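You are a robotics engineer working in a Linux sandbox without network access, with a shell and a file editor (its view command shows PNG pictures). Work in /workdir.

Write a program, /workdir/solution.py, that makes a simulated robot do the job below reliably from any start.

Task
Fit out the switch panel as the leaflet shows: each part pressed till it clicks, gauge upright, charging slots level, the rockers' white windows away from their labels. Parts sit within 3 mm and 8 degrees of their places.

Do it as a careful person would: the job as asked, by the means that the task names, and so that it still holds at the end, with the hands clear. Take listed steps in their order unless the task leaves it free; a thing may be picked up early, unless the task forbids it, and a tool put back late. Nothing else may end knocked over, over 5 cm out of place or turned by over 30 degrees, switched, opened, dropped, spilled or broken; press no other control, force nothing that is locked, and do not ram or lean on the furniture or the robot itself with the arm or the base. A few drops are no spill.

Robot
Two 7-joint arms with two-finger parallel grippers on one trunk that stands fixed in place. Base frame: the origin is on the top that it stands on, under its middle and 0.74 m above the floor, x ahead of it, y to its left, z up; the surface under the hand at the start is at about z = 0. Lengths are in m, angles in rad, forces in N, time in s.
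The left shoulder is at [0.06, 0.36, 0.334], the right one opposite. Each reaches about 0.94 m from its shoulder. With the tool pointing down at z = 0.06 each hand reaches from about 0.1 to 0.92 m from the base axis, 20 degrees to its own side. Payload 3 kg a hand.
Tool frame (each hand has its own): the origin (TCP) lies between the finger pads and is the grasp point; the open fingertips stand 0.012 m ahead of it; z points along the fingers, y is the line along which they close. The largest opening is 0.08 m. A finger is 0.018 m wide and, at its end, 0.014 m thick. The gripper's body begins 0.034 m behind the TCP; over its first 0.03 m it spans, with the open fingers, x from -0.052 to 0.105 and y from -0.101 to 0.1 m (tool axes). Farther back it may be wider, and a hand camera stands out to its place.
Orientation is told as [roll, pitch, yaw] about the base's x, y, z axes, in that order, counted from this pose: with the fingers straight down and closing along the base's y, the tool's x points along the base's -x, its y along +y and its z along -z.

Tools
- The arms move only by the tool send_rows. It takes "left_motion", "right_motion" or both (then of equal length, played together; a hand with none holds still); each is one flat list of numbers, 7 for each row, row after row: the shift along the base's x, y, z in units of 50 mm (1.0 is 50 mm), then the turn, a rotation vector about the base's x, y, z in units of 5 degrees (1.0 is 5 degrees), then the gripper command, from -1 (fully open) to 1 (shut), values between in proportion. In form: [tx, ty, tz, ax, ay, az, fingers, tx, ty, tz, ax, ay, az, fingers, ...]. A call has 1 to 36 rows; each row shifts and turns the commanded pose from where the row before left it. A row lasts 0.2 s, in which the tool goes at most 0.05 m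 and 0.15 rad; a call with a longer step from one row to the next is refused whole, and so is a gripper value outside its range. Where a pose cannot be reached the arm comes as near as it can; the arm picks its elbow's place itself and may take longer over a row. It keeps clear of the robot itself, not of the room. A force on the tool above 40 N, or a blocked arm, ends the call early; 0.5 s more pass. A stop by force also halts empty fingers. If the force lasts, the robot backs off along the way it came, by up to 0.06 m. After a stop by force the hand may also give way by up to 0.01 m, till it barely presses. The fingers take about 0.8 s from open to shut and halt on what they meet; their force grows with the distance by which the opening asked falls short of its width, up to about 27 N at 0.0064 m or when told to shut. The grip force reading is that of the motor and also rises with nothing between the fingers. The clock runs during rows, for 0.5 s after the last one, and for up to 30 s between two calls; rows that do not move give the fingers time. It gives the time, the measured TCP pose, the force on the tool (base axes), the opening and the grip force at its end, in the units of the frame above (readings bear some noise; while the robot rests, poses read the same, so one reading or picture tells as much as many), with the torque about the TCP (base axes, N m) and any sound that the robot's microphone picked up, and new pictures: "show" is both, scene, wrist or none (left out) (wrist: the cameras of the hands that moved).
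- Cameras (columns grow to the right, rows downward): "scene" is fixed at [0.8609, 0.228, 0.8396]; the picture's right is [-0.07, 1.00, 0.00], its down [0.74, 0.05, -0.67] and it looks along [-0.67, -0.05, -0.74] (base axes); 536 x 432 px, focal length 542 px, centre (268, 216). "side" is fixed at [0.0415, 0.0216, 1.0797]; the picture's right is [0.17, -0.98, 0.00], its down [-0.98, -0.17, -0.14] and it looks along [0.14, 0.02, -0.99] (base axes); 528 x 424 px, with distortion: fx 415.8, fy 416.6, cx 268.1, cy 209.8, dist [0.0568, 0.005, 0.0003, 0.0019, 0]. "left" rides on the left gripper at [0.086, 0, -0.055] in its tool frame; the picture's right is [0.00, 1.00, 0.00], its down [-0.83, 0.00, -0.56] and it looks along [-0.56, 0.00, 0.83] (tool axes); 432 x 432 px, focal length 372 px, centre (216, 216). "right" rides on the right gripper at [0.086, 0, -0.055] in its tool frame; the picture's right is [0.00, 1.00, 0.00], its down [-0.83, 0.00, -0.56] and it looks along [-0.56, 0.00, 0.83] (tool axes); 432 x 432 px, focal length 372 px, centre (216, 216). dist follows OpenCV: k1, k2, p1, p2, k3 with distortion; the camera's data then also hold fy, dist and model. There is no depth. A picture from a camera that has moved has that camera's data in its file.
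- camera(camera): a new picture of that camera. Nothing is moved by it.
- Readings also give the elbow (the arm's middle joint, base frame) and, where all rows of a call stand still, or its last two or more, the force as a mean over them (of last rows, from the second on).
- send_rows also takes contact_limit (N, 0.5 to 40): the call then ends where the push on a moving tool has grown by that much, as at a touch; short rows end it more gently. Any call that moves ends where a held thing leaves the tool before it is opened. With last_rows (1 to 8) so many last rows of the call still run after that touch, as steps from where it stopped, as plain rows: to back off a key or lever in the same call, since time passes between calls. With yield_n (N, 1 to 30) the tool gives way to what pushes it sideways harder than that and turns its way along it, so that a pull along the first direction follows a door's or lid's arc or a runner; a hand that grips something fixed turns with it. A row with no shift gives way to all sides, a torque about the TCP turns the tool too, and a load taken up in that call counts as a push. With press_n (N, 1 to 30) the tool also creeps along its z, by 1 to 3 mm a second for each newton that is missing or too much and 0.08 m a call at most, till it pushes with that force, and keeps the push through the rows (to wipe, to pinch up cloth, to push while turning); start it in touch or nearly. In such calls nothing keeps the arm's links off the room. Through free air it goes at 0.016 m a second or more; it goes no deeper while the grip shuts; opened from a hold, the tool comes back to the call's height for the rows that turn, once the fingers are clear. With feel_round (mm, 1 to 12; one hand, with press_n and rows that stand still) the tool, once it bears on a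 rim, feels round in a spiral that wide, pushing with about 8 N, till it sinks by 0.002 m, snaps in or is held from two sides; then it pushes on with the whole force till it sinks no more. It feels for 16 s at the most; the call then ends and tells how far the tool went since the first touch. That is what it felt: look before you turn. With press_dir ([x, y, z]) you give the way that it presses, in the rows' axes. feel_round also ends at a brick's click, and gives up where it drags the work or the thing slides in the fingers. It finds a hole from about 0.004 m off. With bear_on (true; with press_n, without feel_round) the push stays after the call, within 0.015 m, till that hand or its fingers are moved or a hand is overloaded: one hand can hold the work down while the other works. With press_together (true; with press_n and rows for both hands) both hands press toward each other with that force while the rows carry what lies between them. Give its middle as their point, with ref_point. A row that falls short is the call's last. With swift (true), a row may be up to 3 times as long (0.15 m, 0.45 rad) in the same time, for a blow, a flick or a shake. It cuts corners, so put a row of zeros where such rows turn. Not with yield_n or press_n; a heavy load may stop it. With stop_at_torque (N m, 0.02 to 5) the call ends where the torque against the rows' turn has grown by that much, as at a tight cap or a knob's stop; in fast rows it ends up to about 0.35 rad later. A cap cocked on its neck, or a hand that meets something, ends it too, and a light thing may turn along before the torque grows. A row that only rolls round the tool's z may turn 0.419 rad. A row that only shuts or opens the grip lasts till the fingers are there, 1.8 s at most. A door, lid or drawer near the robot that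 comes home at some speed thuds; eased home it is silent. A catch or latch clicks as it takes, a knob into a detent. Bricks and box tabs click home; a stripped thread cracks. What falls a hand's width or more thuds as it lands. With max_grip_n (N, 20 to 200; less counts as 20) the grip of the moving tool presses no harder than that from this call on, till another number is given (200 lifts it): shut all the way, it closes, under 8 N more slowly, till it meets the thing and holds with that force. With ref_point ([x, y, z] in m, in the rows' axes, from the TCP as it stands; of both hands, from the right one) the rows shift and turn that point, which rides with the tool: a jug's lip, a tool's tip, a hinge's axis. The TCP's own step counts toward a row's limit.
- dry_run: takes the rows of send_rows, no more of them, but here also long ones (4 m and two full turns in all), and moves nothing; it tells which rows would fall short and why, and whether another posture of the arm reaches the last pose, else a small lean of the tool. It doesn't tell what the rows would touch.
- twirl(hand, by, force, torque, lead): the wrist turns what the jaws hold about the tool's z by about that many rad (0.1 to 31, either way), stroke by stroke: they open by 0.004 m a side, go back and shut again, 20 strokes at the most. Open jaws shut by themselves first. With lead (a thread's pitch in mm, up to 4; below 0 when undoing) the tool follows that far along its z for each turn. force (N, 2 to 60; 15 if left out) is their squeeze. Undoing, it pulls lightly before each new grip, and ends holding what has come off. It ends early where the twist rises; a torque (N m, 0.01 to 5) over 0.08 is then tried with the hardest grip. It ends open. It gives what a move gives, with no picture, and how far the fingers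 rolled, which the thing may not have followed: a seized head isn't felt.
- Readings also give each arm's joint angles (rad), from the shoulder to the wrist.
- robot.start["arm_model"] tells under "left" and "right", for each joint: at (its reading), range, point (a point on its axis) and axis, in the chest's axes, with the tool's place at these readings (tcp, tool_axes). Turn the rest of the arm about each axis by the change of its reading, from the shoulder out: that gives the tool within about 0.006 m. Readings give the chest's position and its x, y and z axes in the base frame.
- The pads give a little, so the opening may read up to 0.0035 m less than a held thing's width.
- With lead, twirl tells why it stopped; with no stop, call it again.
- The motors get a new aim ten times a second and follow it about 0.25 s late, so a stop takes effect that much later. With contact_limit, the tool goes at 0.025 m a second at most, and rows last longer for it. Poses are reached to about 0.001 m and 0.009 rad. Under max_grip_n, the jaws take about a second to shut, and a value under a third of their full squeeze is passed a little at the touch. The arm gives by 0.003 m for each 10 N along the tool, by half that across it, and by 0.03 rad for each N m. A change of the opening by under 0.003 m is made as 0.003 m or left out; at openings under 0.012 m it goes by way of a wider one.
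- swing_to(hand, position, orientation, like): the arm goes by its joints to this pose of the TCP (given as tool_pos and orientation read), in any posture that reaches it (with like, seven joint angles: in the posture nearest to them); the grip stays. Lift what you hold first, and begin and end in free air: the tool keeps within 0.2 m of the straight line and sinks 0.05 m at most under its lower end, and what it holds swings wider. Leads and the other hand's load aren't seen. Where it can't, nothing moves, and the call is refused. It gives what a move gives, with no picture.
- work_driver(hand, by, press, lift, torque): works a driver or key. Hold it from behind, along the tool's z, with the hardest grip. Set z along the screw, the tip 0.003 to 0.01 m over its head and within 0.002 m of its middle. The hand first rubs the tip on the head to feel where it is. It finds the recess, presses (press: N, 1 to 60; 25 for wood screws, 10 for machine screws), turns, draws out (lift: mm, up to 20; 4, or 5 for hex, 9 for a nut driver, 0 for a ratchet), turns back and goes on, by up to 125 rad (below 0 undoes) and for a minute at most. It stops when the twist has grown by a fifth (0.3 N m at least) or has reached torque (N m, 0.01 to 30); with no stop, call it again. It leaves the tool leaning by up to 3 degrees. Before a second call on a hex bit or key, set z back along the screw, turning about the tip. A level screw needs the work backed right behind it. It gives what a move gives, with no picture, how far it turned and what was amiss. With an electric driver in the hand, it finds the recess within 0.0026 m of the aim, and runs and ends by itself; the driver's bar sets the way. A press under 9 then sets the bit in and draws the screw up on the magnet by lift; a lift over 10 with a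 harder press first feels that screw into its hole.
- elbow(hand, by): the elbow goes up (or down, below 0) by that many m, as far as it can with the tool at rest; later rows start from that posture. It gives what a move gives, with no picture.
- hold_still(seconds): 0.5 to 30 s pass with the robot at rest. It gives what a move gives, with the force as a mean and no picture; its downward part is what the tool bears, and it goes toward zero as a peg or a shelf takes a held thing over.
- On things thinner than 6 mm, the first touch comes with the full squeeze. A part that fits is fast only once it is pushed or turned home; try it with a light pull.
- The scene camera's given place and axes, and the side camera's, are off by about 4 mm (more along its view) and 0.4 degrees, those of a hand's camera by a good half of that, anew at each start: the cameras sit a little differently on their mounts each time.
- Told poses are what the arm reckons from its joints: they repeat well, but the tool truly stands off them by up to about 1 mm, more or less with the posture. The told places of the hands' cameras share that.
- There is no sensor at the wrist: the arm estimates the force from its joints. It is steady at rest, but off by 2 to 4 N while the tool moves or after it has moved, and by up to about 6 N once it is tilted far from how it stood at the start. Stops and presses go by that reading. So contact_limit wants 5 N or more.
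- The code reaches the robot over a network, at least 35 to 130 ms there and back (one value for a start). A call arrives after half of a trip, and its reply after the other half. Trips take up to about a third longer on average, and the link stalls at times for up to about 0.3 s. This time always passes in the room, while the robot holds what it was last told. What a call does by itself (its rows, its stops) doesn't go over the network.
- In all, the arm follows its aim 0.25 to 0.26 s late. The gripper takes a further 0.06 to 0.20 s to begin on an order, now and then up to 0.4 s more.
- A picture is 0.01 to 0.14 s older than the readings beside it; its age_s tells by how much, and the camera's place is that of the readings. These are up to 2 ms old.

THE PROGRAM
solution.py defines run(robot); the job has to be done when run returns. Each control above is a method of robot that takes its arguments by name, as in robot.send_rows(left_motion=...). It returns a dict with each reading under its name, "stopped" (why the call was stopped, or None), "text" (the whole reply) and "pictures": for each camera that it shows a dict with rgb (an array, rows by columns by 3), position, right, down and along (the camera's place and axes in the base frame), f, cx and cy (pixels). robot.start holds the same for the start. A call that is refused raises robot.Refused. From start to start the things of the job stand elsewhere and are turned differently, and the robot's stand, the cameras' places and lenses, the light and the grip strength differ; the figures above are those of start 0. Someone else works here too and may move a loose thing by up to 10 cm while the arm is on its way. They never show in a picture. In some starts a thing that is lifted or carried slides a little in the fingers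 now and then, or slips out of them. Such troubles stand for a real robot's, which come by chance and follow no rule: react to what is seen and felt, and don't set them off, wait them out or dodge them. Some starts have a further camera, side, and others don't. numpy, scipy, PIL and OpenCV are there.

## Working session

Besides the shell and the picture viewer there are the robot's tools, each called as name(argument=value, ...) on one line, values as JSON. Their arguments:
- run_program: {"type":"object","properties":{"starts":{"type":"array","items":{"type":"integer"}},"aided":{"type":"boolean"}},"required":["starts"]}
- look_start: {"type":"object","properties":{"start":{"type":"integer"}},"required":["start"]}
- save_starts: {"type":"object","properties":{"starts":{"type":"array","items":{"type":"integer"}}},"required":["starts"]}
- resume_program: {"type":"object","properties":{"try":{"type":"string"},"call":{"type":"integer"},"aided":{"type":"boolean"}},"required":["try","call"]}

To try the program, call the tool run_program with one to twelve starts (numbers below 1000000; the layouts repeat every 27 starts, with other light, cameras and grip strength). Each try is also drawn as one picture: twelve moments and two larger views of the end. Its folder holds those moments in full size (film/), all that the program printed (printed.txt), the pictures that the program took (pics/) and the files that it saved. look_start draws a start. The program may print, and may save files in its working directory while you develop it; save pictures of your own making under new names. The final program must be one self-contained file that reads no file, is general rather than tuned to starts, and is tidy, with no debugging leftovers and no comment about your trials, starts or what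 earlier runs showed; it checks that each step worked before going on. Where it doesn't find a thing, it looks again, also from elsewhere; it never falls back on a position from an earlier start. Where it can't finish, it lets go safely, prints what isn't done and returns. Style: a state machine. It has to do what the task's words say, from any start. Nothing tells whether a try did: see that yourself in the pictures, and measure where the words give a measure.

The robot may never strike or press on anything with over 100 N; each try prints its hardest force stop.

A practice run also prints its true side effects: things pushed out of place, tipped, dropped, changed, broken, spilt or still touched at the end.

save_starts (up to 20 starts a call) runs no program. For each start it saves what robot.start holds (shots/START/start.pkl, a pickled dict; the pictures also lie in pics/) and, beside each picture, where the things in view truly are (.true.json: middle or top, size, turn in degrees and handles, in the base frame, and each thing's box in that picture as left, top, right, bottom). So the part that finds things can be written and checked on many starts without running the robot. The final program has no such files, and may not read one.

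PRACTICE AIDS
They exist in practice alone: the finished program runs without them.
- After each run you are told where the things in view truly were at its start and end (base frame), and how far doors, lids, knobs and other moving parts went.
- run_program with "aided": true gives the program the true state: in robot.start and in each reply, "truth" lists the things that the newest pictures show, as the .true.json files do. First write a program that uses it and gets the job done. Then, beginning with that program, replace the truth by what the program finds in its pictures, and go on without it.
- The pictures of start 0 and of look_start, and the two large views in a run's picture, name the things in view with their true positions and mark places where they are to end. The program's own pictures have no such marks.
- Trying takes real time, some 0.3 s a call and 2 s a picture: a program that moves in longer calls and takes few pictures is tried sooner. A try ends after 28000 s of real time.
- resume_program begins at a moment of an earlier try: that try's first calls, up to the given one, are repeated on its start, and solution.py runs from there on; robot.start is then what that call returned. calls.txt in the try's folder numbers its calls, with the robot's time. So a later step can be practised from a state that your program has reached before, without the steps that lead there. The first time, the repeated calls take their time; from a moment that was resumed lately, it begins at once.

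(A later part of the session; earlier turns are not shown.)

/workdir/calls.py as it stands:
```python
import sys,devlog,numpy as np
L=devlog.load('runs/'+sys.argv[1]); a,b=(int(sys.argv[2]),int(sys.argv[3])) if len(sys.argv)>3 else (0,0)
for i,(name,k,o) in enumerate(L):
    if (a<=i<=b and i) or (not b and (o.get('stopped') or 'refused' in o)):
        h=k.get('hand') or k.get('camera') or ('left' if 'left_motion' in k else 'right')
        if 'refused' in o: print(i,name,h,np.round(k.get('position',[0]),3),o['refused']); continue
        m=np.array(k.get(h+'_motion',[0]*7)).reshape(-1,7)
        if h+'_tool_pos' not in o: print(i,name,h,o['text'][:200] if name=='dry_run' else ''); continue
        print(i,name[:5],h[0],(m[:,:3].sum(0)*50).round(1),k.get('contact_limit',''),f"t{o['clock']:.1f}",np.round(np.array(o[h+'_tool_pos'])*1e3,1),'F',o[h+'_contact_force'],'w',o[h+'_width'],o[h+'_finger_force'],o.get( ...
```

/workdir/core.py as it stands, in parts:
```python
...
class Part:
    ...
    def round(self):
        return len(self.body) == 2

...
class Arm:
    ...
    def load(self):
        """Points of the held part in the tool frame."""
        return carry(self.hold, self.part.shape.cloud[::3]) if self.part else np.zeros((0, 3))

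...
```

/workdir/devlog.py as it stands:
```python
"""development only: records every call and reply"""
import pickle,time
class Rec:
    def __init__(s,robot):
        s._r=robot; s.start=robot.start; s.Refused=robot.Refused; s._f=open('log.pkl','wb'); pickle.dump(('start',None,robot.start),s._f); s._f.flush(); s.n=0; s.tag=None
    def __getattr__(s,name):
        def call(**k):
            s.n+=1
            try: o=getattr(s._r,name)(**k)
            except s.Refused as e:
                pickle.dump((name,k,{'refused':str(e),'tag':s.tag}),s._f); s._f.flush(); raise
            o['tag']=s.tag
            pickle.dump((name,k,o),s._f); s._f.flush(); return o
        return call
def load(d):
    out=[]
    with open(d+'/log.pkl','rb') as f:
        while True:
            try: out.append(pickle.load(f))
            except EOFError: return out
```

View /workdir/v/a.png

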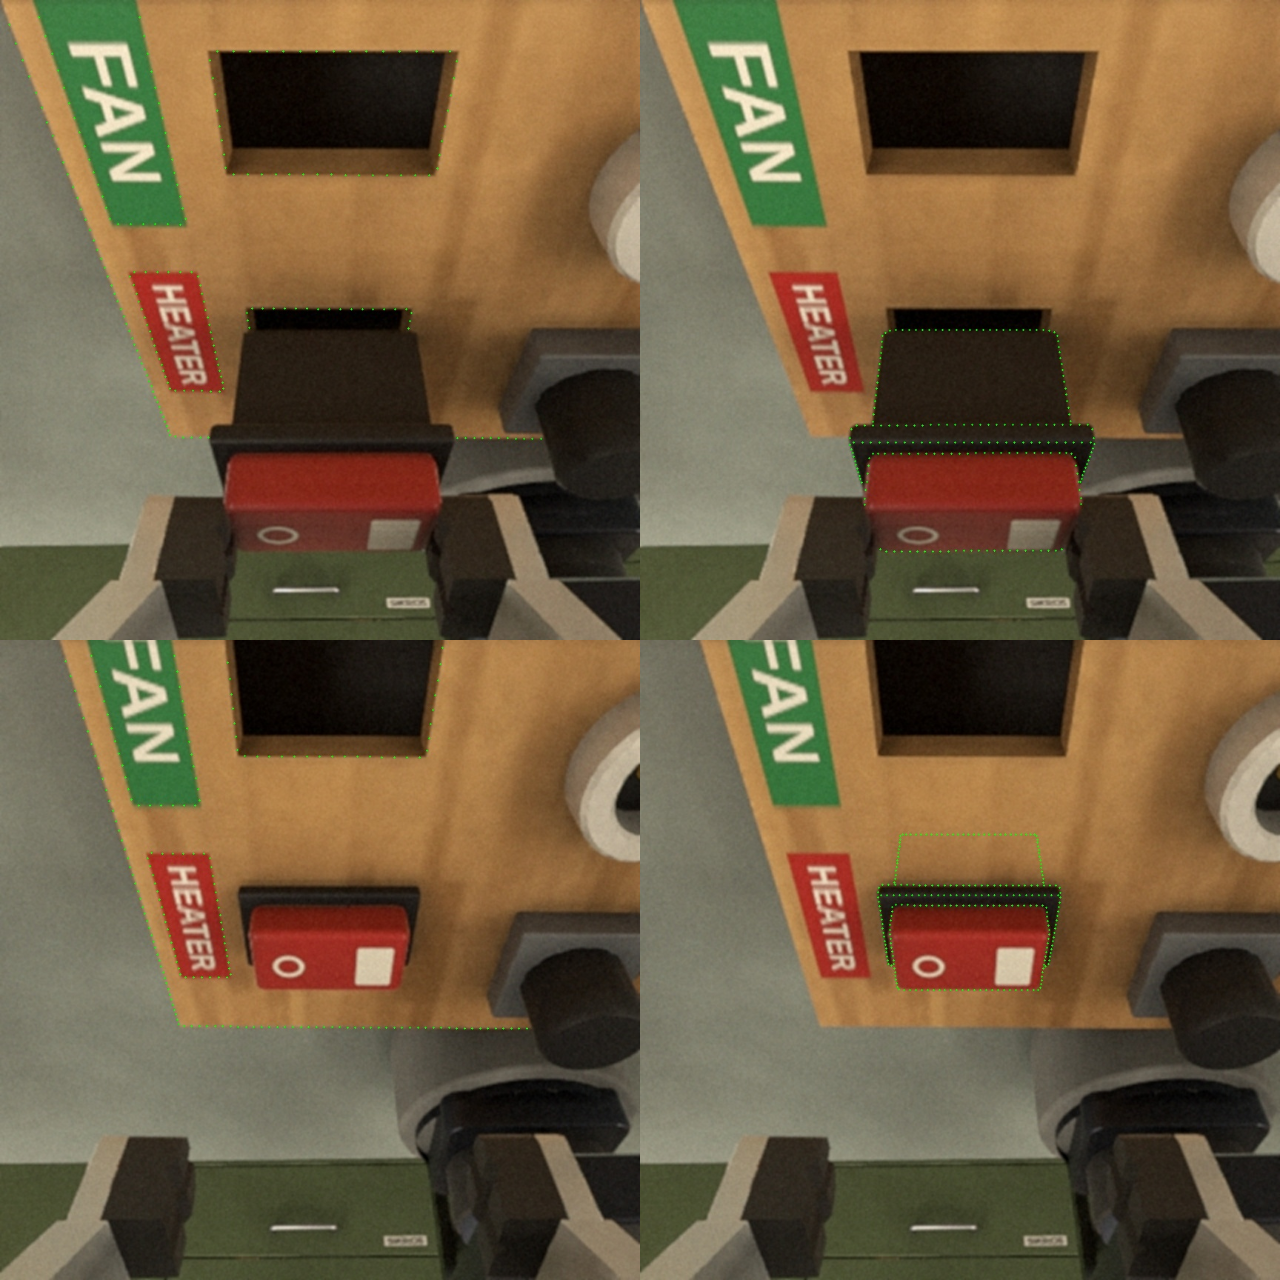

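```bash
cd /workdir; export OPENBLAS_NUM_THREADS=1; grep "^032_start79\|^035_start57\|^035_start54" o1.txt | cut -c1-120; python calls.py 032_start79 362 376 | cut -c1-200; cat dev_solution.py; cat devrun.py | head -80
```

```text
032_start79 94 l -2.2 [-1, -1, 13] 10 z [68.6, 68.1] 67.1 w 0.054 
032_start79 132 r -2.2 [0, 8, 13, 17] 21 z [69.1, 68.9] 68.1 w 0.0342 
032_start79 235 r -2.2 [5, 9, 15, 20] 23 z [67.1, 67.0] 66.4 w 0.0312 
032_start79 372 r -2.2 [-1, 5, 9, 14] -1 z [69.0, 69.0] 68.1 w 0.0328 stopped in row 1 (right hand): the force on the to
032_start79 407 r -2.2 [0, 1, 8, 13] 16 z [82.5, 82.4] 81.7 w 0.025 
032_start79 502 r -2.2 [2, 6, 11, 15] 20 z [79.7, 79.3] 78.9 w 0.0 
032_start79 605 r -2.2 [0, 1, 7, 12] 12 z [71.3, 71.2] 70.4 w 0.0361 
032_start79 669 l -2.2 [0, -1, 6, 13] 19 z [72.0, 71.8] 71.1 w 0.036 
032_start79 755 r -2.2 [1, 6, 11, 14] 20 z [70.9, 70.8] 70.0 w 0.0202 
035_start54 128 r -2.2 [9, 13, 16, 21] 23 z [66.8, 66.7] 65.2 w 0.0545 
035_start54 168 l -2.2 [1, 9, 6, 15] 21 z [66.2, 66.1] 65.1 w 0.0345 
035_start54 223 r -2.2 [1, 7, 10, 16] 19 z [67.5, 67.3] 66.2 w 0.0315 
035_start54 285 r -2.2 [0, 3, 10, 15] 18 z [66.9, 66.7] 65.9 w 0.0331 
035_start54 320 r -2.2 [5, 12, 17, 20] 20 z [81.5, 81.3] 79.6 w 0.0251 
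035_start54 496 r -2.2 [6, 10, 17, 21] 21 z [70.4, 70.4] 69.4 w 0.0202 
035_start54 581 r -2.2 [5, 9, 12, 17] 21 z [70.8, 70.7] 69.8 w 0.0361 
035_start54 667 r -2.2 [6, 11, 14, 19] 21 z [72.0, 71.9] 70.7 w 0.0361 
035_start54 774 r -2.2 [3, 7, 10, 16] 18 z [79.5, 79.3] 78.4 w 0.0 
035_start57 126 l -2.2 [5, 8, 12, 16] 21 z [67.2, 67.1] 66.2 w 0.0551 
035_start57 164 l -2.2 [5, 8, 12, 16] 18 z [68.4, 68.3] 67.3 w 0.0343 
035_start57 253 l -2.2 [10, 14, 16, 20] 23 z [68.9, 68.7] 67.6 w 0.0313 
035_start57 325 l -2.2 [7, 10, 13, 16] 18 z [69.5, 69.4] 68.6 w 0.0333 
035_start57 361 r -2.2 [-1, 2, 9] 14 z [82.3, 81.8] 80.3 w 0.0248 
035_start57 458 l -2.2 [6, 10, 13, 15] 19 z [73.3, 73.3] 72.2 w 0.0201 
035_start57 547 l -2.2 [11, 14, 17, 21] 24 z [74.7, 74.6] 73.5 w 0.0201 
035_start57 616 l -2.2 [11, 15, 18, 22] 24 z [72.2, 72.2] 71.2 w 0.0204 
035_start57 701 l -2.2 [8, 11, 15, 18] 23 z [71.8, 71.8] 71.1 w 0.0204 
362 dry_run right every row is in reach
363 send_ r [ -3.5  -0.4 -19.4]  t597.2 [125.4  87.2 104.5] F [1.3, -1.1, -0.1] w 0.0328 38.2  
364 send_ r [  0.   0. -10.] 10 t598.2 [125.4  87.5  95.7] F [3.3, -1.6, -0.6] w 0.0328 38.8  
365 camera right 
366 send_ r [-0.8 -0.2 -0.6]  t600.4 [123.9  87.6  95.4] F [0.7, -1.2, -0.3] w 0.0328 38.7  
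367 camera right 
368 send_ r [  0.    0.  -24.9] 8 t605.4 [124.1  87.4  69.3] F [1.5, -1.1, -0.6] w 0.0328 38.7  
369 send_ r [ 0.   0.  -2.2]  t606.1 [124.2  87.8  69.1] F [1.6, -2.1, 5.1] w 0.0328 39.1  
370 send_ r [ 0.  -0.1 -2.2]  t606.9 [124.3  87.9  69. ] F [-0.1, -4.5, 9.4] w 0.0328 38.9  
371 send_ r [-0.2 -0.5 -2.2]  t607.7 [124.3  87.9  69. ] F [0.8, -4.4, 14.1] w 0.0328 38.7  
372 send_ r [-0.1 -0.5 -2.2]  t608.6 [124.2  86.9  68.1] F [2.1, -0.3, -0.7] w 0.0328 39.2 snap stopped in row 1 (right hand): the force on the tool passed its limit 
373 send_ r [0. 0. 0.]  t609.3 [124.2  86.9  68.1] F [1.0, -1.8, -0.7] w 0.0328 39.0  
374 send_ r [0. 0. 0.]  t610.5 [124.3  87.1  68.4] F [3.2, -1.1, -1.1] w 0.0488 0.0  
375 send_ r [ 0.  0. 50.]  t611.5 [124.6  87.1 119.1] F [0.9, -2.2, -1.7] w 0.0488 0.1  
376 camera right 
import sys
sys.path.insert(0,'/workdir')
import devrun
def run(robot):
    devrun.run(robot,stop=lambda job,name: job.setbacks>8 or job.link.readings['clock']>3000)
"""development harness: logs states, fits and truth; can resume from a saved state"""
import os
os.environ['OPENBLAS_NUM_THREADS']='1'
import core,pickle,time,traceback,sys
from core import *
from devlog import Rec
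NAMES={'gauge':'battery gauge','charging outlet':'charging outlet','power outlet':'power outlet','dimmer':'dimmer unit','knob':'dimmer knob',**{c+' rocker':c+' rocker switch' for c in ROCKER_COLOURS}}
def overlay(view,shape,Ts,hidden=None,sc=2):
    im=cv2.resize(view.rgb[:,:,::-1].astype(np.uint8),None,fx=sc,fy=sc,interpolation=cv2.INTER_CUBIC)
    for T,col in zip(Ts,[(0,255,0),(0,0,255),(255,255,0)]):
        _,uv,_=view.edge_points(shape,inverse(view.pose)@T,hidden or (lambda p:np.zeros(len(p),bool)))
        for u in uv: cv2.circle(im,tuple(np.round((u+0.5)*sc-0.5).astype(int).tolist()),1,col,-1)
    return im
def run(robot,stop=None):
    rec=Rec(robot); log=open('trace.txt','w'); os.makedirs('st',exist_ok=True); os.makedirs('fit',exist_ok=True)
    def say(*a): print(*a,file=log,flush=True)
    job=Job(rec) if 'arm_model' in robot.start and robot.start.get('clock',0)<0.01 else None; state=job and job.raise_hands
    if job is None:
        path=open('/workdir/resume.txt').read().split()
        job,name=pickle.load(open(path[0],'rb')); job.link.robot=rec; job.link.readings.update(robot.start); state=getattr(job,path[1] if len(path)>1 else name); rec.n=int(path[0].split('/')[-1][:4])
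    fit0=core.fit; cur=['']
    def fit(shape,T,sights,frame,sigmas):
        R,m=fit0(shape,T,sights,frame,sigmas); part=next((p for p in job.bench.parts if p.shape is shape),None); name=part.name if part else 'panel'
        t=next((t for t in job.link.readings.get('truth') or [] if t['name']==NAMES.get(name,'switch panel')),None); e=''
        if t: e=f" truth-err {((carry(R,shape.middle)-t['centre'])*1e3).round(1)} tilt {np.arccos(R[2,2].clip(-1,1))/DEG:.0f}/{t['tilt']} yaw {heading(R)/DEG:.0f}/{t['yaw']}"
        d=step_of(inverse(frame)@R@inverse(T)@frame)
        say(f"      fit {name[:6]} m {m:.2f} moved {(d[:3]*1e3).round(1)} {(d[3:]/DEG).round(1)}{e}")
        cv2.imwrite(f'fit/{rec.n:04d}_{cur[0]}_{name[:3]}.jpg',np.hstack([overlay(view,shape,[R],hidden) for view,hidden in sights]))
        return R,m
    core.fit=fit
    t0=time.time()
    while state:
        cur[0]=state.__name__
        job.link.robot=None
        for p in job.bench.parts: p.shape.aspects={}
        pickle.dump((job,cur[0]),open(f'st/{rec.n:04d}_{cur[0]}.pkl','wb')); job.link.robot=rec
        m=job.move
        say(f"{rec.n} t={job.link.readings['clock']:.0f}/{time.time()-t0:.0f} {cur[0]} [{job.part.name}]"+(f" {m.arm.side} {m.grasp.kind} {m.cost:.1f}" if m and cur[0] in('approach','hold_out','carry_to_seat','pick') else ''))
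        if stop and stop(job,cur[0]): break
        try: state=state()
        except Setback as e:
            job.trouble,state=e,job.recover; say('   !!',e)
        except Exception:
            say(traceback.format_exc()); traceback.print_exc(); break
```

```bash
cd /workdir; cat > exp2.py <<'E'
import numpy as np,re
from scipy.spatial.transform import Rotation as R
def run(robot):
    h='right'; st={'o':robot.start}
    def send(d,turn=(0,0,0),n=1,**k):
        row=[*(np.array(d)/50/n),*(np.array(turn)/5/n),1.0]
        o=robot.send_rows(**{h+'_motion':[float(x) for x in row*n]},**k); st['o']=o; return o
    pos=lambda: np.array(st['o'][h+'_tool_pos'])*1e3
    F=lambda: np.array(st['o'][h+'_contact_force'])
    Rm=R.from_euler('xyz',robot.start[h+'_orientation']).as_matrix()
    ey=Rm[:,1]*[1,1,0]; ex=np.cross(ey,[0,0,1])
    for i in range(8):
        o=send([0,0,-2.2]); print('press',pos().round(1),F(),o.get('heard'),o['stopped'])
        if o.get('heard'): break
    home=pos()
    for rep in range(3):
        for i in range(16):
            o=send([0,0,2.2]); print('pull',pos().round(1),F(),o.get('heard'),o['stopped'],o[h+'_width'])
            if pos()[2]>home[2]+4 or o['stopped']: break
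        for i in range(14):
            o=send([0,0,-2.2]); print('press',pos().round(1),F(),o.get('heard'),o['stopped'])
            if o.get('heard') or F()[2]>30: break
E
cp exp2.py solution.py
```

```text
(no output)
```

resume_program(try="032_start79", call=602)

```text
start 79: the program ran to its end; ended at 1004 s after 80 calls; force stops 1, the hardest at 40 N; side effects: none; picture: runs/040_start79/film.png
truly, at the start (base frame, m): switch panel middle [0.227, 0.109, 0.026], turned 172.0 degrees; battery gauge middle [0.287, -0.215, 0.02], turned 79.0 degrees; charging outlet middle [0.455, -0.1, 0.021], turned -41.0 degrees; power outlet middle [0.476, -0.223, 0.015], turned 5.0 degrees; dimmer unit middle [0.3, -0.12, 0.016], turned -77.0 degrees; dimmer knob middle [0.331, -0.021, 0.01], turned -84.0 degrees; yellow rocker switch middle [0.432, 0.141, 0.012], turned -84.0 degrees; blue rocker switch middle [0.289, 0.341, 0.012], turned -89.0 degrees; green rocker switch middle [0.269, 0.275, 0.012], turned -23.0 degrees; red rocker switch middle [0.428, 0.23, 0.012], turned 102.0 degrees; heat gun middle [0.892, -0.007, 0.193], turned 82.0 degrees; leaflet middle [0.594, 0.069, 0.133], turned -90.0 degrees; red hose tail middle [0.381, 0.49, 0.031], turned -90.0 degrees; yellow hose tail middle [0.327, 0.49, 0.031], turned -90.0 degrees; label printer middle [0.93, 0.503, 0.18], turned 90.0 degrees; strainer bowl middle [0.3, 0.405, 0.028], turned -90.0 degrees
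truly, at the end (base frame, m): switch panel middle [0.228, 0.109, 0.026], turned 172.0 degrees; battery gauge middle [0.308, 0.061, 0.043], turned 172.0 degrees; charging outlet middle [0.238, 0.071, 0.042], turned 174.0 degrees; power outlet middle [0.183, 0.079, 0.042], turned -69.0 degrees; dimmer unit middle [0.128, 0.086, 0.051], turned 172.0 degrees; dimmer knob middle [0.128, 0.086, 0.07], turned 96.0 degrees; yellow rocker switch middle [0.432, 0.141, 0.012], turned -84.0 degrees; blue rocker switch middle [0.289, 0.341, 0.012], turned -89.0 degrees; green rocker switch middle [0.204, 0.14, 0.047], turned 172.0 degrees; red rocker switch middle [0.148, 0.148, 0.046], turned 172.0 degrees; strainer screen middle [0.22, 0.405, 0.026], turned -90.0 degrees; strainer bowl middle [0.3, 0.405, 0.028], turned -90.0 degrees; green hose tail middle [0.219, 0.49, 0.031], turned -90.0 degrees; blue hose tail middle [0.273, 0.49, 0.031], turned -90.0 degrees; hose tail holder middle [0.3, 0.49, 0.01], turned -90.0 degrees; yellow hose tail middle [0.327, 0.49, 0.031], turned -90.0 degrees
truly, parts that move: multimeter dial turns from 0 (shut) to 120 (open) degrees: 0 at the start, 0 to 0 on the way, 0 at the end
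e None 0.0
pull [207.3 139.6 160.3] [ 0.4 -0.4 -1.9] None None 0.0
pull [207.5 139.5 162.6] [-0.1  0.8 -2.1] None None 0.0
pull [207.5 139.7 164.8] [ 0.2  0.3 -1.3] None None 0.0
pull [207.5 139.6 166.5] [ 0.4 -1.6 -2.5] None None 0.0
pull [207.5 139.6 169. ] [ 0.7 -1.5 -1.9] None None 0.0
press [207.4 139.6 167. ] [ 0.2 -0.8 -2.6] None None
press [207.3 139.5 164.6] [ 1.4 -0.8 -3. ] None None
press [207.3 139.3 161.8] [ 2.4 -0.7 -1.1] None None
press [207.4 139.5 159.7] [ 1.9 -0.7 -0.2] None None
press [207.4 139.7 157.7] [ 1.4 -0.4 -0.8] None None
press [207.5 139.5 155.9] [ 1.  -1.7 -0.9] None None
press [207.4 139.6 153.9] [ 0.3 -1.5 -1.4] None None
press [207.5 139.6 151.2] [ 1.9 -0.6 -0.9] None None
press [207.2 139.6 149.1] [ 0.9 -0.1  0.1] None None
press [207.3 139.4 146.7] [ 1.6 -0.5 -1. ] None None
press [207.3 139.6 144.8] [-0.7 -2.1 -0.4] None None
press [207.2 139.6 142.9] [-1.1 -2.  -0.3] None None
press [207.3 139.7 140.7] [-0.8 -0.5 -1. ] None None
press [207.2 139.9 138.3] [ 1.9  0.9 -1. ] None None
pull [207.3 139.6 140.5] [0.5 0.3 0.5] None None 0.0
pull [207.3 139.6 142.5] [ 1.7 -1.8 -0.1] None None 0.0
pull [207.2 139.8 145. ] [ 0.2 -1.6 -1.5] None None 0.0
pull [207.1 139.7 147.2] [ 2.5 -0.2 -1.6] None None 0.0
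pull [207.3 139.9 149. ] [ 1.1 -0.9 -1.6] None None 0.0
pull [207.2 139.9 151.5] [ 1.1 -1.  -1.3] None None 0.0
pull [207.2 139.5 153.5] [ 0.2 -1.9 -1.2] None None 0.0
pull [207.1 139.6 155.9] [ 0.6 -0.8 -2.5] None None 0.0
pull [207.2 139.4 157.7] [ 1.3 -1.3 -2.1] None None 0.0
pull [207.1 139.5 160.1] [ 0.1  0.  -2. ] None None 0.0
pull [207.3 139.7 162.6] [ 1.4  1.  -2.8] None None 0.0
pull [207.3 139.8 164.8] [ 0.4 -1.6 -2.5] None None 0.0
pull [207.3 139.8 166.8] [ 1.4 -1.  -2.5] None None 0.0
press [207.1 139.7 164.5] [ 0.1 -1.  -1.8] None None
press [207.2 139.7 162.2] [ 2.  -0.8 -2.4] None None
press [206.9 139.5 159.9] [ 1.5 -1.8  0.8] None None
press [207.1 139.7 158. ] [ 0.5 -0.8  1. ] None None
press [207.3 139.5 156. ] [ 1.3 -1.6 -1.1] None None
press [207.2 139.9 153.7] [ 1.  -2.2 -1.8] None None
press [207.2 139.9 151.4] [ 1.3 -1.3 -0.8] None None
press [207.5 139.6 149.3] [ 2.3 -0.6 -2.4] None None
press [207.2 139.5 146.7] [ 1.  -0.2 -0.8] None None
press [207.2 139.4 144.6] [ 1.2 -0.2 -0.4] None None
press [207.3 139.5 142.6] [ 1.4 -0.8 -1.3] None None
press [207.3 139.7 140.6] [ 2.5 -0.6 -1. ] None None
press [207.3 139.7 138.5] [ 0.4 -1.2 -1.6] None None
press [207.6 139.7 136.2] [ 1.8 -0.6 -1.7] None None
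```

```bash
cd /workdir; export OPENBLAS_NUM_THREADS=1; python calls.py 032_start79 590 610 | cut -c1-170; sed -n '596,608p' runs/032_start79/calls.txt; head -20 runs/040_start79/printed.txt | cut -c1-200; tail -3 runs/040_start79/calls.txt; head -5 runs/040_start79/calls.txt
```

```text
590 swing l [0 0 0]  t913.7 [400.  648.5 457.3] F [0.5, -0.2, 0.1] w 0.0523 0.1  
591 swing l [0 0 0]  t915.5 [212.8 754.1 503.4] F [-0.1, -1.3, -1.1] w 0.0523 0.1  
592 swing r [0 0 0]  t917.9 [203.8 140.4 159.2] F [0.6, -1.8, -0.5] w 0.0361 39.1  
593 dry_run right every row is in reach
594 send_ r [  0.   0. -30.]  t919.2 [205.4 139.8 129.2] F [0.6, -1.1, -0.5] w 0.0361 38.6  
595 camera right 
596 dry_run right every row is in reach
597 send_ r [  1.6  -0.3 -16.5]  t921.3 [206.3 140.1 113.3] F [1.9, -2.5, -2.0] w 0.0361 38.8  
598 send_ r [  0.   0. -10.] 10 t922.3 [206.9 139.9 103.7] F [0.6, -0.9, -2.1] w 0.0361 39.1  
599 camera right 
600 send_ r [  0.   0. -29.] 8 t928.3 [206.  139.9  75.3] F [1.7, -0.4, -0.8] w 0.0361 38.3  
601 send_ r [ 0.   0.  -2.2]  t929.1 [205.9 139.9  73.1] F [0.6, 0.3, -0.4] w 0.0361 39.2  
602 send_ r [-0.2  0.1 -2.2]  t929.8 [205.8 140.   71.5] F [1.3, -0.4, 0.8] w 0.0361 39.0  
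603 send_ r [-0.1  0.  -2.2]  t930.6 [205.8 140.2  71.3] F [0.5, -2.5, 6.8] w 0.0361 38.8  
604 send_ r [-0.2 -0.3 -2.2]  t931.4 [205.8 140.2  71.2] F [0.1, -4.7, 12.1] w 0.0361 38.7  
605 send_ r [-0.2 -0.6 -2.2]  t932.1 [205.3 140.1  70.4] F [0.8, -4.7, 12.1] w 0.0361 38.9 snap 
606 send_ r [-0.6  0.9  7. ]  t932.9 [205.3 140.   70.4] F [2.1, -0.5, -3.0] w 0.0361 39.0  
607 send_ r [0. 0. 0.]  t934.1 [205.5 140.   71.4] F [1.2, -1.7, -1.5] w 0.0461 0.1  
608 send_ r [ 0.  0. 50.]  t935.0 [205.2 139.7 122. ] F [1.1, -0.6, -3.5] w 0.0461 0.1  
609 camera right 
610 send_ r [ 1.8 -0.6 39.7]  t937.4 [206.9 139.7 161.6] F [2.8, -1.4, -1.0] w 0.0461 0.1  
596 932.9 s send_rows
597 934.1 s send_rows
598 935.0 s send_rows
599 935.1 s camera
600 937.4 s send_rows
601 943.5 s send_rows
602 945.4 s swing_to
603 947.2 s swing_to
604 949.0 s swing_to
605 950.8 s swing_to
606 950.8 s dry_run
607 952.2 s send_rows
608 952.3 s camera
press [207.3 139.9 177.9] [ 1.2 -0.9 -1.5] None None
press [206.9 139.9 175.7] [ 2.2 -0.5 -0.8] None None
press [207.2 139.7 173.5] [ 3.  -0.7  0.3] None None
press [207.3 139.6 171.5] [ 1.9 -0.8  0. ] None None
press [207.1 139.7 169.1] [ 1.  -0.6 -0.9] None None
press [207.1 139.9 166.9] [-0.5 -0.1  0.7] None None
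press [207.2 140.  164.7] [-0.1 -0.6  1.5] None None
press [207.2 139.8 162.6] [ 2.2 -0.9  0.4] None None
pull [207.  139.9 164.7] [ 1.4 -0.4 -0.6] None None 0.0
pull [207.1 139.6 166.9] [ 0.7 -1.5 -0.2] None None 0.0
press [207.1 139.7 164.6] [ 0.1 -0.4 -1.3] None None
press [207.3 139.5 162.4] [ 0.5  0.8 -1.4] None None
press [207.3 139.5 160.4] [ 2.1 -0.3 -1.2] None None
press [207.4 139.6 158.2] [ 1.6  0.9 -0.9] None None
press [207.3 139.4 155.9] [ 1.6 -0.3 -0.7] None None
press [207.4 140.  153.6] [ 0.4 -0.5 -0.4] None None
press [207.4 139.9 151.6] [ 0.7 -1.2 -0.5] None None
press [207.4 139.8 149.1] [ 0.7 -1.  -0.9] None None
press [207.5 139.8 147.2] [-0.7 -1.8  0.6] None None
press [207.6 139.6 145.1] [ 0.9 -2.5  0.1] None None
680 1002.0 s send_rows
681 1002.8 s send_rows
682 1003.5 s send_rows
1 1.3 s send_rows
2 3.0 s send_rows
3 4.8 s swing_to
4 6.5 s swing_to
5 9.1 s swing_to
```

```bash
cd /workdir; cat > exp2.py <<'E'
import numpy as np,re
from scipy.spatial.transform import Rotation as R
def run(robot):
    h='right'; st={'o':robot.start}
    def send(d,turn=(0,0,0),n=1,**k):
        row=[*(np.array(d)/50/n),*(np.array(turn)/5/n),1.0]
        o=robot.send_rows(**{h+'_motion':[float(x) for x in row*n]},**k); st['o']=o; return o
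    pos=lambda: np.array(st['o'][h+'_tool_pos'])*1e3
    F=lambda: np.array(st['o'][h+'_contact_force'])
    def go(dz,count,until):
        out=[]
        for i in range(count):
            o=send([0,0,dz]); out.append(f"{pos()[2]:.1f}/{F()[2]:.0f}"+('*' if o.get('heard') else '')+('!' if o['stopped'] else ''))
            if until(o): break
        print(dz,' '.join(out),o[h+'_width'])
    go(-2.2,8,lambda o:o.get('heard'))
    home=pos()
    for rep in range(2):
        go(2.2,18,lambda o:pos()[2]>home[2]+4 or o['stopped'])
        go(-2.2,14,lambda o:o.get('heard') or F()[2]>30)
E
cp exp2.py solution.py
```

```text
(no output)
```

resume_program(try="032_start79", call=592)

```text
start 79: the program ran to its end; ended at 953 s after 35 calls; force stops 1, the hardest at 40 N; side effects: sp rocker green is still touched; picture: runs/041_start79/film.png
truly, at the start (base frame, m): switch panel middle [0.227, 0.109, 0.026], turned 172.0 degrees; battery gauge middle [0.287, -0.215, 0.02], turned 79.0 degrees; charging outlet middle [0.455, -0.1, 0.021], turned -41.0 degrees; power outlet middle [0.476, -0.223, 0.015], turned 5.0 degrees; dimmer unit middle [0.3, -0.12, 0.016], turned -77.0 degrees; dimmer knob middle [0.331, -0.021, 0.01], turned -84.0 degrees; yellow rocker switch middle [0.432, 0.141, 0.012], turned -84.0 degrees; blue rocker switch middle [0.289, 0.341, 0.012], turned -89.0 degrees; green rocker switch middle [0.269, 0.275, 0.012], turned -23.0 degrees; red rocker switch middle [0.428, 0.23, 0.012], turned 102.0 degrees; heat gun middle [0.892, -0.007, 0.193], turned 82.0 degrees; leaflet middle [0.594, 0.069, 0.133], turned -90.0 degrees; red hose tail middle [0.381, 0.49, 0.031], turned -90.0 degrees; yellow hose tail middle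 [0.327, 0.49, 0.031], turned -90.0 degrees; label printer middle [0.93, 0.503, 0.18], turned 90.0 degrees; strainer bowl middle [0.3, 0.405, 0.028], turned -90.0 degrees
truly, at the end (base frame, m): switch panel middle [0.229, 0.109, 0.026], turned 172.0 degrees; battery gauge middle [0.309, 0.062, 0.043], turned 172.0 degrees; charging outlet middle [0.239, 0.072, 0.042], turned 174.0 degrees; power outlet middle [0.184, 0.079, 0.042], turned -69.0 degrees; dimmer unit middle [0.129, 0.087, 0.051], turned 172.0 degrees; dimmer knob middle [0.129, 0.087, 0.07], turned 96.0 degrees; yellow rocker switch middle [0.432, 0.141, 0.012], turned -84.0 degrees; blue rocker switch middle [0.289, 0.341, 0.012], turned -89.0 degrees; green rocker switch middle [0.205, 0.141, 0.046], turned 172.0 degrees; red rocker switch middle [0.149, 0.149, 0.046], turned 172.0 degrees; strainer screen middle [0.22, 0.405, 0.026], turned -90.0 degrees; strainer bowl middle [0.3, 0.405, 0.028], turned -90.0 degrees; green hose tail middle [0.219, 0.49, 0.031], turned -90.0 degrees; blue hose tail middle [0.273, 0.49, 0.031], turned -90.0 degrees; hose tail holder middle [0.3, 0.49, 0.01], turned -90.0 degrees; yellow hose tail middle [0.327, 0.49, 0.031], turned -90.0 degrees
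truly, parts that move: multimeter dial turns from 0 (shut) to 120 (open) degrees: 0 at the start, 0 to 0 on the way, 0 at the end
-2.2 87.6/-0 85.6/-1 83.4/-1 81.1/-0 79.0/-1 76.4/-1 74.3/1 72.2/0 0.0361
2.2 74.2/-1 76.6/-1 0.0361
-2.2 74.6/-2 72.3/-1 71.4/3 71.3/7 71.1/12 70.2/19* 0.0361
2.2 70.2/13 70.2/7 70.2/1 70.4/-5 72.5/-9 74.1/-9 76.0/-10 79.0/-9 0.0361
-2.2 76.1/-9 74.8/-8 72.6/-6 71.0/-4 70.4/-2 70.4/3 70.4/10 70.4/15 70.4/22 70.4/28 70.4/30 0.0361
```

```bash
cd /workdir; grep -n " 60[4-8]\.[0-9] s" runs/032_start79/calls.txt; cat > exp2.py <<'E'
import numpy as np,re
def run(robot):
    h='right'; st={'o':robot.start}
    def send(d,turn=(0,0,0),n=1,**k):
        row=[*(np.array(d)/50/n),*(np.array(turn)/5/n),1.0]
        o=robot.send_rows(**{h+'_motion':[float(x) for x in row*n]},**k); st['o']=o
        print(d,(np.array(o[h+'_tool_pos'])*1e3).round(1),o[h+'_contact_force'],o[h+'_moment'],o.get('heard'),(o['stopped'] or '')[20:90])
        return o.get('heard')
    exec(open('/workdir/exp2_steps.txt').read())
E
cat > exp2_steps.txt <<'E'
for d in [0,0,-2.2],[0,-0.1,-2.2],[-0.2,-0.5,-2.2],[-0.1,-0.5,-2.9],[0,0,-2.2]:
    if send(d): break
E
cp exp2.py solution.py
```

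```text
368:368 605.4 s send_rows
369:369 606.1 s send_rows
370:370 606.9 s send_rows
371:371 607.7 s send_rows
372:372 608.6 s send_rows
```

resume_program(try="032_start79", call=368)

```text
start 79: the program ran to its end; ended at 609 s after 4 calls; force stops 1, the hardest at 40 N; side effects: sp dimmer is still touched; picture: runs/042_start79/film.png
truly, at the start (base frame, m): switch panel middle [0.227, 0.109, 0.026], turned 172.0 degrees; battery gauge middle [0.287, -0.215, 0.02], turned 79.0 degrees; charging outlet middle [0.455, -0.1, 0.021], turned -41.0 degrees; power outlet middle [0.476, -0.223, 0.015], turned 5.0 degrees; dimmer unit middle [0.3, -0.12, 0.016], turned -77.0 degrees; dimmer knob middle [0.331, -0.021, 0.01], turned -84.0 degrees; yellow rocker switch middle [0.432, 0.141, 0.012], turned -84.0 degrees; blue rocker switch middle [0.289, 0.341, 0.012], turned -89.0 degrees; green rocker switch middle [0.269, 0.275, 0.012], turned -23.0 degrees; red rocker switch middle [0.428, 0.23, 0.012], turned 102.0 degrees; heat gun middle [0.892, -0.007, 0.193], turned 82.0 degrees; leaflet middle [0.594, 0.069, 0.133], turned -90.0 degrees; red hose tail middle [0.381, 0.49, 0.031], turned -90.0 degrees; yellow hose tail middle [0.327, 0.49, 0.031], turned -90.0 degrees; label printer middle [0.93, 0.503, 0.18], turned 90.0 degrees; strainer bowl middle [0.3, 0.405, 0.028], turned -90.0 degrees
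truly, at the end (base frame, m): switch panel middle [0.227, 0.109, 0.026], turned 172.0 degrees; battery gauge middle [0.308, 0.061, 0.043], turned 172.0 degrees; charging outlet middle [0.237, 0.071, 0.042], turned 173.0 degrees; power outlet middle [0.183, 0.079, 0.042], turned -69.0 degrees; dimmer unit middle [0.127, 0.087, 0.051], turned 172.0 degrees; dimmer knob middle [0.331, -0.021, 0.01], turned -84.0 degrees; yellow rocker switch middle [0.432, 0.141, 0.012], turned -84.0 degrees; blue rocker switch middle [0.289, 0.341, 0.012], turned -89.0 degrees; green rocker switch middle [0.269, 0.275, 0.012], turned -23.0 degrees; red rocker switch middle [0.428, 0.23, 0.012], turned 102.0 degrees; strainer screen middle [0.22, 0.405, 0.026], turned -90.0 degrees; strainer bowl middle [0.3, 0.405, 0.028], turned -90.0 degrees; green hose tail middle [0.219, 0.49, 0.031], turned -90.0 degrees; blue hose tail middle [0.273, 0.49, 0.031], turned -90.0 degrees; rack upright middle [0.267, -0.328, 0.058], turned -90.0 degrees; hose tail holder middle [0.3, 0.49, 0.01], turned -90.0 degrees
truly, parts that move: multimeter dial turns from 0 (shut) to 120 (open) degrees: 0 at the start, 0 to 0 on the way, 0 at the end
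[0, 0, -2.2] [124.4  87.8  69.3] [0.7, -1.8, 4.1] [-0.04, 0.07, -0.02] None 
[0, -0.1, -2.2] [124.5  87.9  69.1] [-0.4, -4.8, 9.9] [-0.08, 0.08, -0.05] None 
[-0.2, -0.5, -2.2] [124.5  87.9  69.1] [0.2, -4.6, 14.5] [-0.1, 0.07, -0.04] None 
[-0.1, -0.5, -2.9] [124.3  86.9  67.9] [2.1, 0.4, -1.8] [-0.13, 0.08, 0.1] snap ght hand): the force on the tool passed its limit at 40 N (the reading
```

```bash
cd /workdir; cat > exp2_steps.txt <<'E'
for d in [0,-0.7,-1.0],[0,-0.4,-1.2],[0,-0.4,-2.2],[-0.1,-0.3,-2.2],[-0.1,-0.3,-2.2],[0,0,-2.2]:
    if send(d): break
E
```

```text
(no output)
```

resume_program(try="032_start79", call=368)

```text
start 79: the program ran to its end; ended at 609 s after 5 calls; force stops 0; side effects: sp dimmer is still touched; picture: runs/043_start79/film.png
truly, at the start (base frame, m): switch panel middle [0.227, 0.109, 0.026], turned 172.0 degrees; battery gauge middle [0.287, -0.215, 0.02], turned 79.0 degrees; charging outlet middle [0.455, -0.1, 0.021], turned -41.0 degrees; power outlet middle [0.476, -0.223, 0.015], turned 5.0 degrees; dimmer unit middle [0.3, -0.12, 0.016], turned -77.0 degrees; dimmer knob middle [0.331, -0.021, 0.01], turned -84.0 degrees; yellow rocker switch middle [0.432, 0.141, 0.012], turned -84.0 degrees; blue rocker switch middle [0.289, 0.341, 0.012], turned -89.0 degrees; green rocker switch middle [0.269, 0.275, 0.012], turned -23.0 degrees; red rocker switch middle [0.428, 0.23, 0.012], turned 102.0 degrees; heat gun middle [0.892, -0.007, 0.193], turned 82.0 degrees; leaflet middle [0.594, 0.069, 0.133], turned -90.0 degrees; red hose tail middle [0.381, 0.49, 0.031], turned -90.0 degrees; yellow hose tail middle [0.327, 0.49, 0.031], turned -90.0 degrees; label printer middle [0.93, 0.503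, 0.18], turned 90.0 degrees; strainer bowl middle [0.3, 0.405, 0.028], turned -90.0 degrees
truly, at the end (base frame, m): switch panel middle [0.227, 0.109, 0.026], turned 172.0 degrees; battery gauge middle [0.308, 0.061, 0.043], turned 172.0 degrees; charging outlet middle [0.237, 0.071, 0.042], turned 174.0 degrees; power outlet middle [0.183, 0.079, 0.042], turned -69.0 degrees; dimmer unit middle [0.127, 0.086, 0.051], turned 172.0 degrees; dimmer knob middle [0.331, -0.021, 0.01], turned -84.0 degrees; yellow rocker switch middle [0.432, 0.141, 0.012], turned -84.0 degrees; blue rocker switch middle [0.289, 0.341, 0.012], turned -89.0 degrees; green rocker switch middle [0.269, 0.275, 0.012], turned -23.0 degrees; red rocker switch middle [0.428, 0.23, 0.012], turned 102.0 degrees; strainer screen middle [0.22, 0.405, 0.026], turned -90.0 degrees; strainer bowl middle [0.3, 0.405, 0.028], turned -90.0 degrees; green hose tail middle [0.219, 0.49, 0.031], turned -90.0 degrees; blue hose tail middle [0.273, 0.49, 0.031], turned -90.0 degrees; rack upright middle [0.267, -0.328, 0.058], turned -90.0 degrees; hose tail holder middle [0.3, 0.49, 0.01], turned -90.0 degrees
[0, -0.7, -1.0] [124.3  87.6  69.3] [1.3, -0.8, 1.7] [-0.11, 0.1, -0.05] None 
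[0, -0.4, -1.2] [124.6  87.2  69.3] [0.4, 1.2, 4.9] [-0.1, 0.02, -0.09] None 
[0, -0.4, -2.2] [124.6  87.2  69.2] [-0.7, 0.2, 10.2] [-0.12, 0.02, -0.09] None 
[-0.1, -0.3, -2.2] [124.7  87.4  69. ] [-1.3, -1.4, 15.5] [-0.16, 0.04, -0.12] None 
[-0.1, -0.3, -2.2] [124.2  86.7  68.1] [-1.0, -3.1, 18.7] [-0.05, 0.09, -0.09] snap
```

```bash
cd /workdir; cp dev_solution.py solution.py; export OPENBLAS_NUM_THREADS=1; cat > t113.py <<'E'
import sys,devlog,numpy as np,glob,re,os
for d in sorted(glob.glob('runs/0[23]*_start*')):
    if not (os.path.exists(d+'/log.pkl') and os.path.exists(d+'/trace.txt')): continue
    tr=[l for l in open(d+'/trace.txt') if re.match(r'\d+ t=',l)]
    taps=[(int(l.split()[0]),int(n.split()[0]),l.split('[')[1].split(']')[0]) for l,n in zip(tr,tr[1:]) if ' tap ' in l]
    if not taps: continue
    try: L=devlog.load(d)
    except Exception: continue
    for a,b,name in taps:
        out=[];lean=0
        for name_,k,o in L[a+3:b-1]:
            if name_!='send_rows' or 'refused' in o: continue
            h='left' if 'left_motion' in k else 'right'
            lean=np.hypot(*o[h+'_orientation'][:2])
            out.append(f"{o[h+'_tool_pos'][2]*1e3:.1f}/{o[h+'_contact_force'][2]:.0f}"+('*' if o.get('heard') else '')+('!' if 'limit at' in str(o['stopped']) else ''))
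        print(d[5:],name[:8],f'{np.degrees(lean):.0f}',' '.join(out[:-1]))
E
python t113.py
```

```text
023_start27 yellow r 18 82.5/1 82.5/4 82.4/8 82.3/11 82.2/17 81.4/19*
023_start40 yellow r 30 82.4/0 82.3/7 82.1/14 80.8/17*
023_start48 yellow r 3 79.4/-0*
027_start40 yellow r 0 
028_start30 yellow r 11 81.0/2 80.9/5 80.8/9 80.7/14 80.6/18 79.8/20*
028_start32 yellow r 19 81.6/1 81.5/5 81.3/10 81.2/14 80.4/18*
028_start43 power ou 0 75.9/-1 75.8/4 75.7/11 75.7/15 75.6/19 74.5/23*
028_start44 yellow r 8 80.5/1 80.4/5 80.3/10 80.2/14 79.3/20*
032_start62 power ou 9 77.2/0 77.1/5 76.9/10 76.5/15 75.7/20*
032_start62 dimmer 0 86.6/2 86.5/7 86.4/11 86.3/16 85.1/22*
032_start79 red rock 3 80.1/2 79.9/6 79.7/11 79.3/15 78.9/20*
034_start131 red rock 13 80.8/-1*
034_start58 yellow r 18 81.9/-0 81.8/3 81.7/7 81.4/11 80.3/16*
034_start64 red rock 5 80.5/1 80.5/3 80.1/7 79.8/11 79.8/15 79.8/20 79.7/22 79.7/29 79.6/31 79.4/35 79.4/39 79.1/3*!
034_start67 yellow r 27 81.6/-2*
034_start89 red rock 8 80.3/-4*
034_start89 yellow r 1 79.4/-2 79.2/1 79.1/6 79.0/9 78.9/14 78.2/17*
035_start54 yellow r 1 79.8/-0 79.7/3 79.7/7 79.5/10 79.3/16 78.4/18*
035_start55 power ou 9 76.8/1 76.7/4 76.6/12 76.5/16 75.6/18*
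035_start56 yellow r 1 80.0/2 79.5/18 78.6/10*
038_start34 blue roc 8 80.0/-0*
038_start35 yellow r 8 80.6/1 80.6/4 80.5/8 80.4/14 79.7/16*
038_start36 yellow r 11 80.9/-1*
039_start43 power ou 3 76.3/0 76.3/4 75.9/9 75.2/13 75.0/19*
039_start59 yellow r 9 81.4/2 81.3/6 81.2/11 81.1/15 80.6/18 80.1/23*
```

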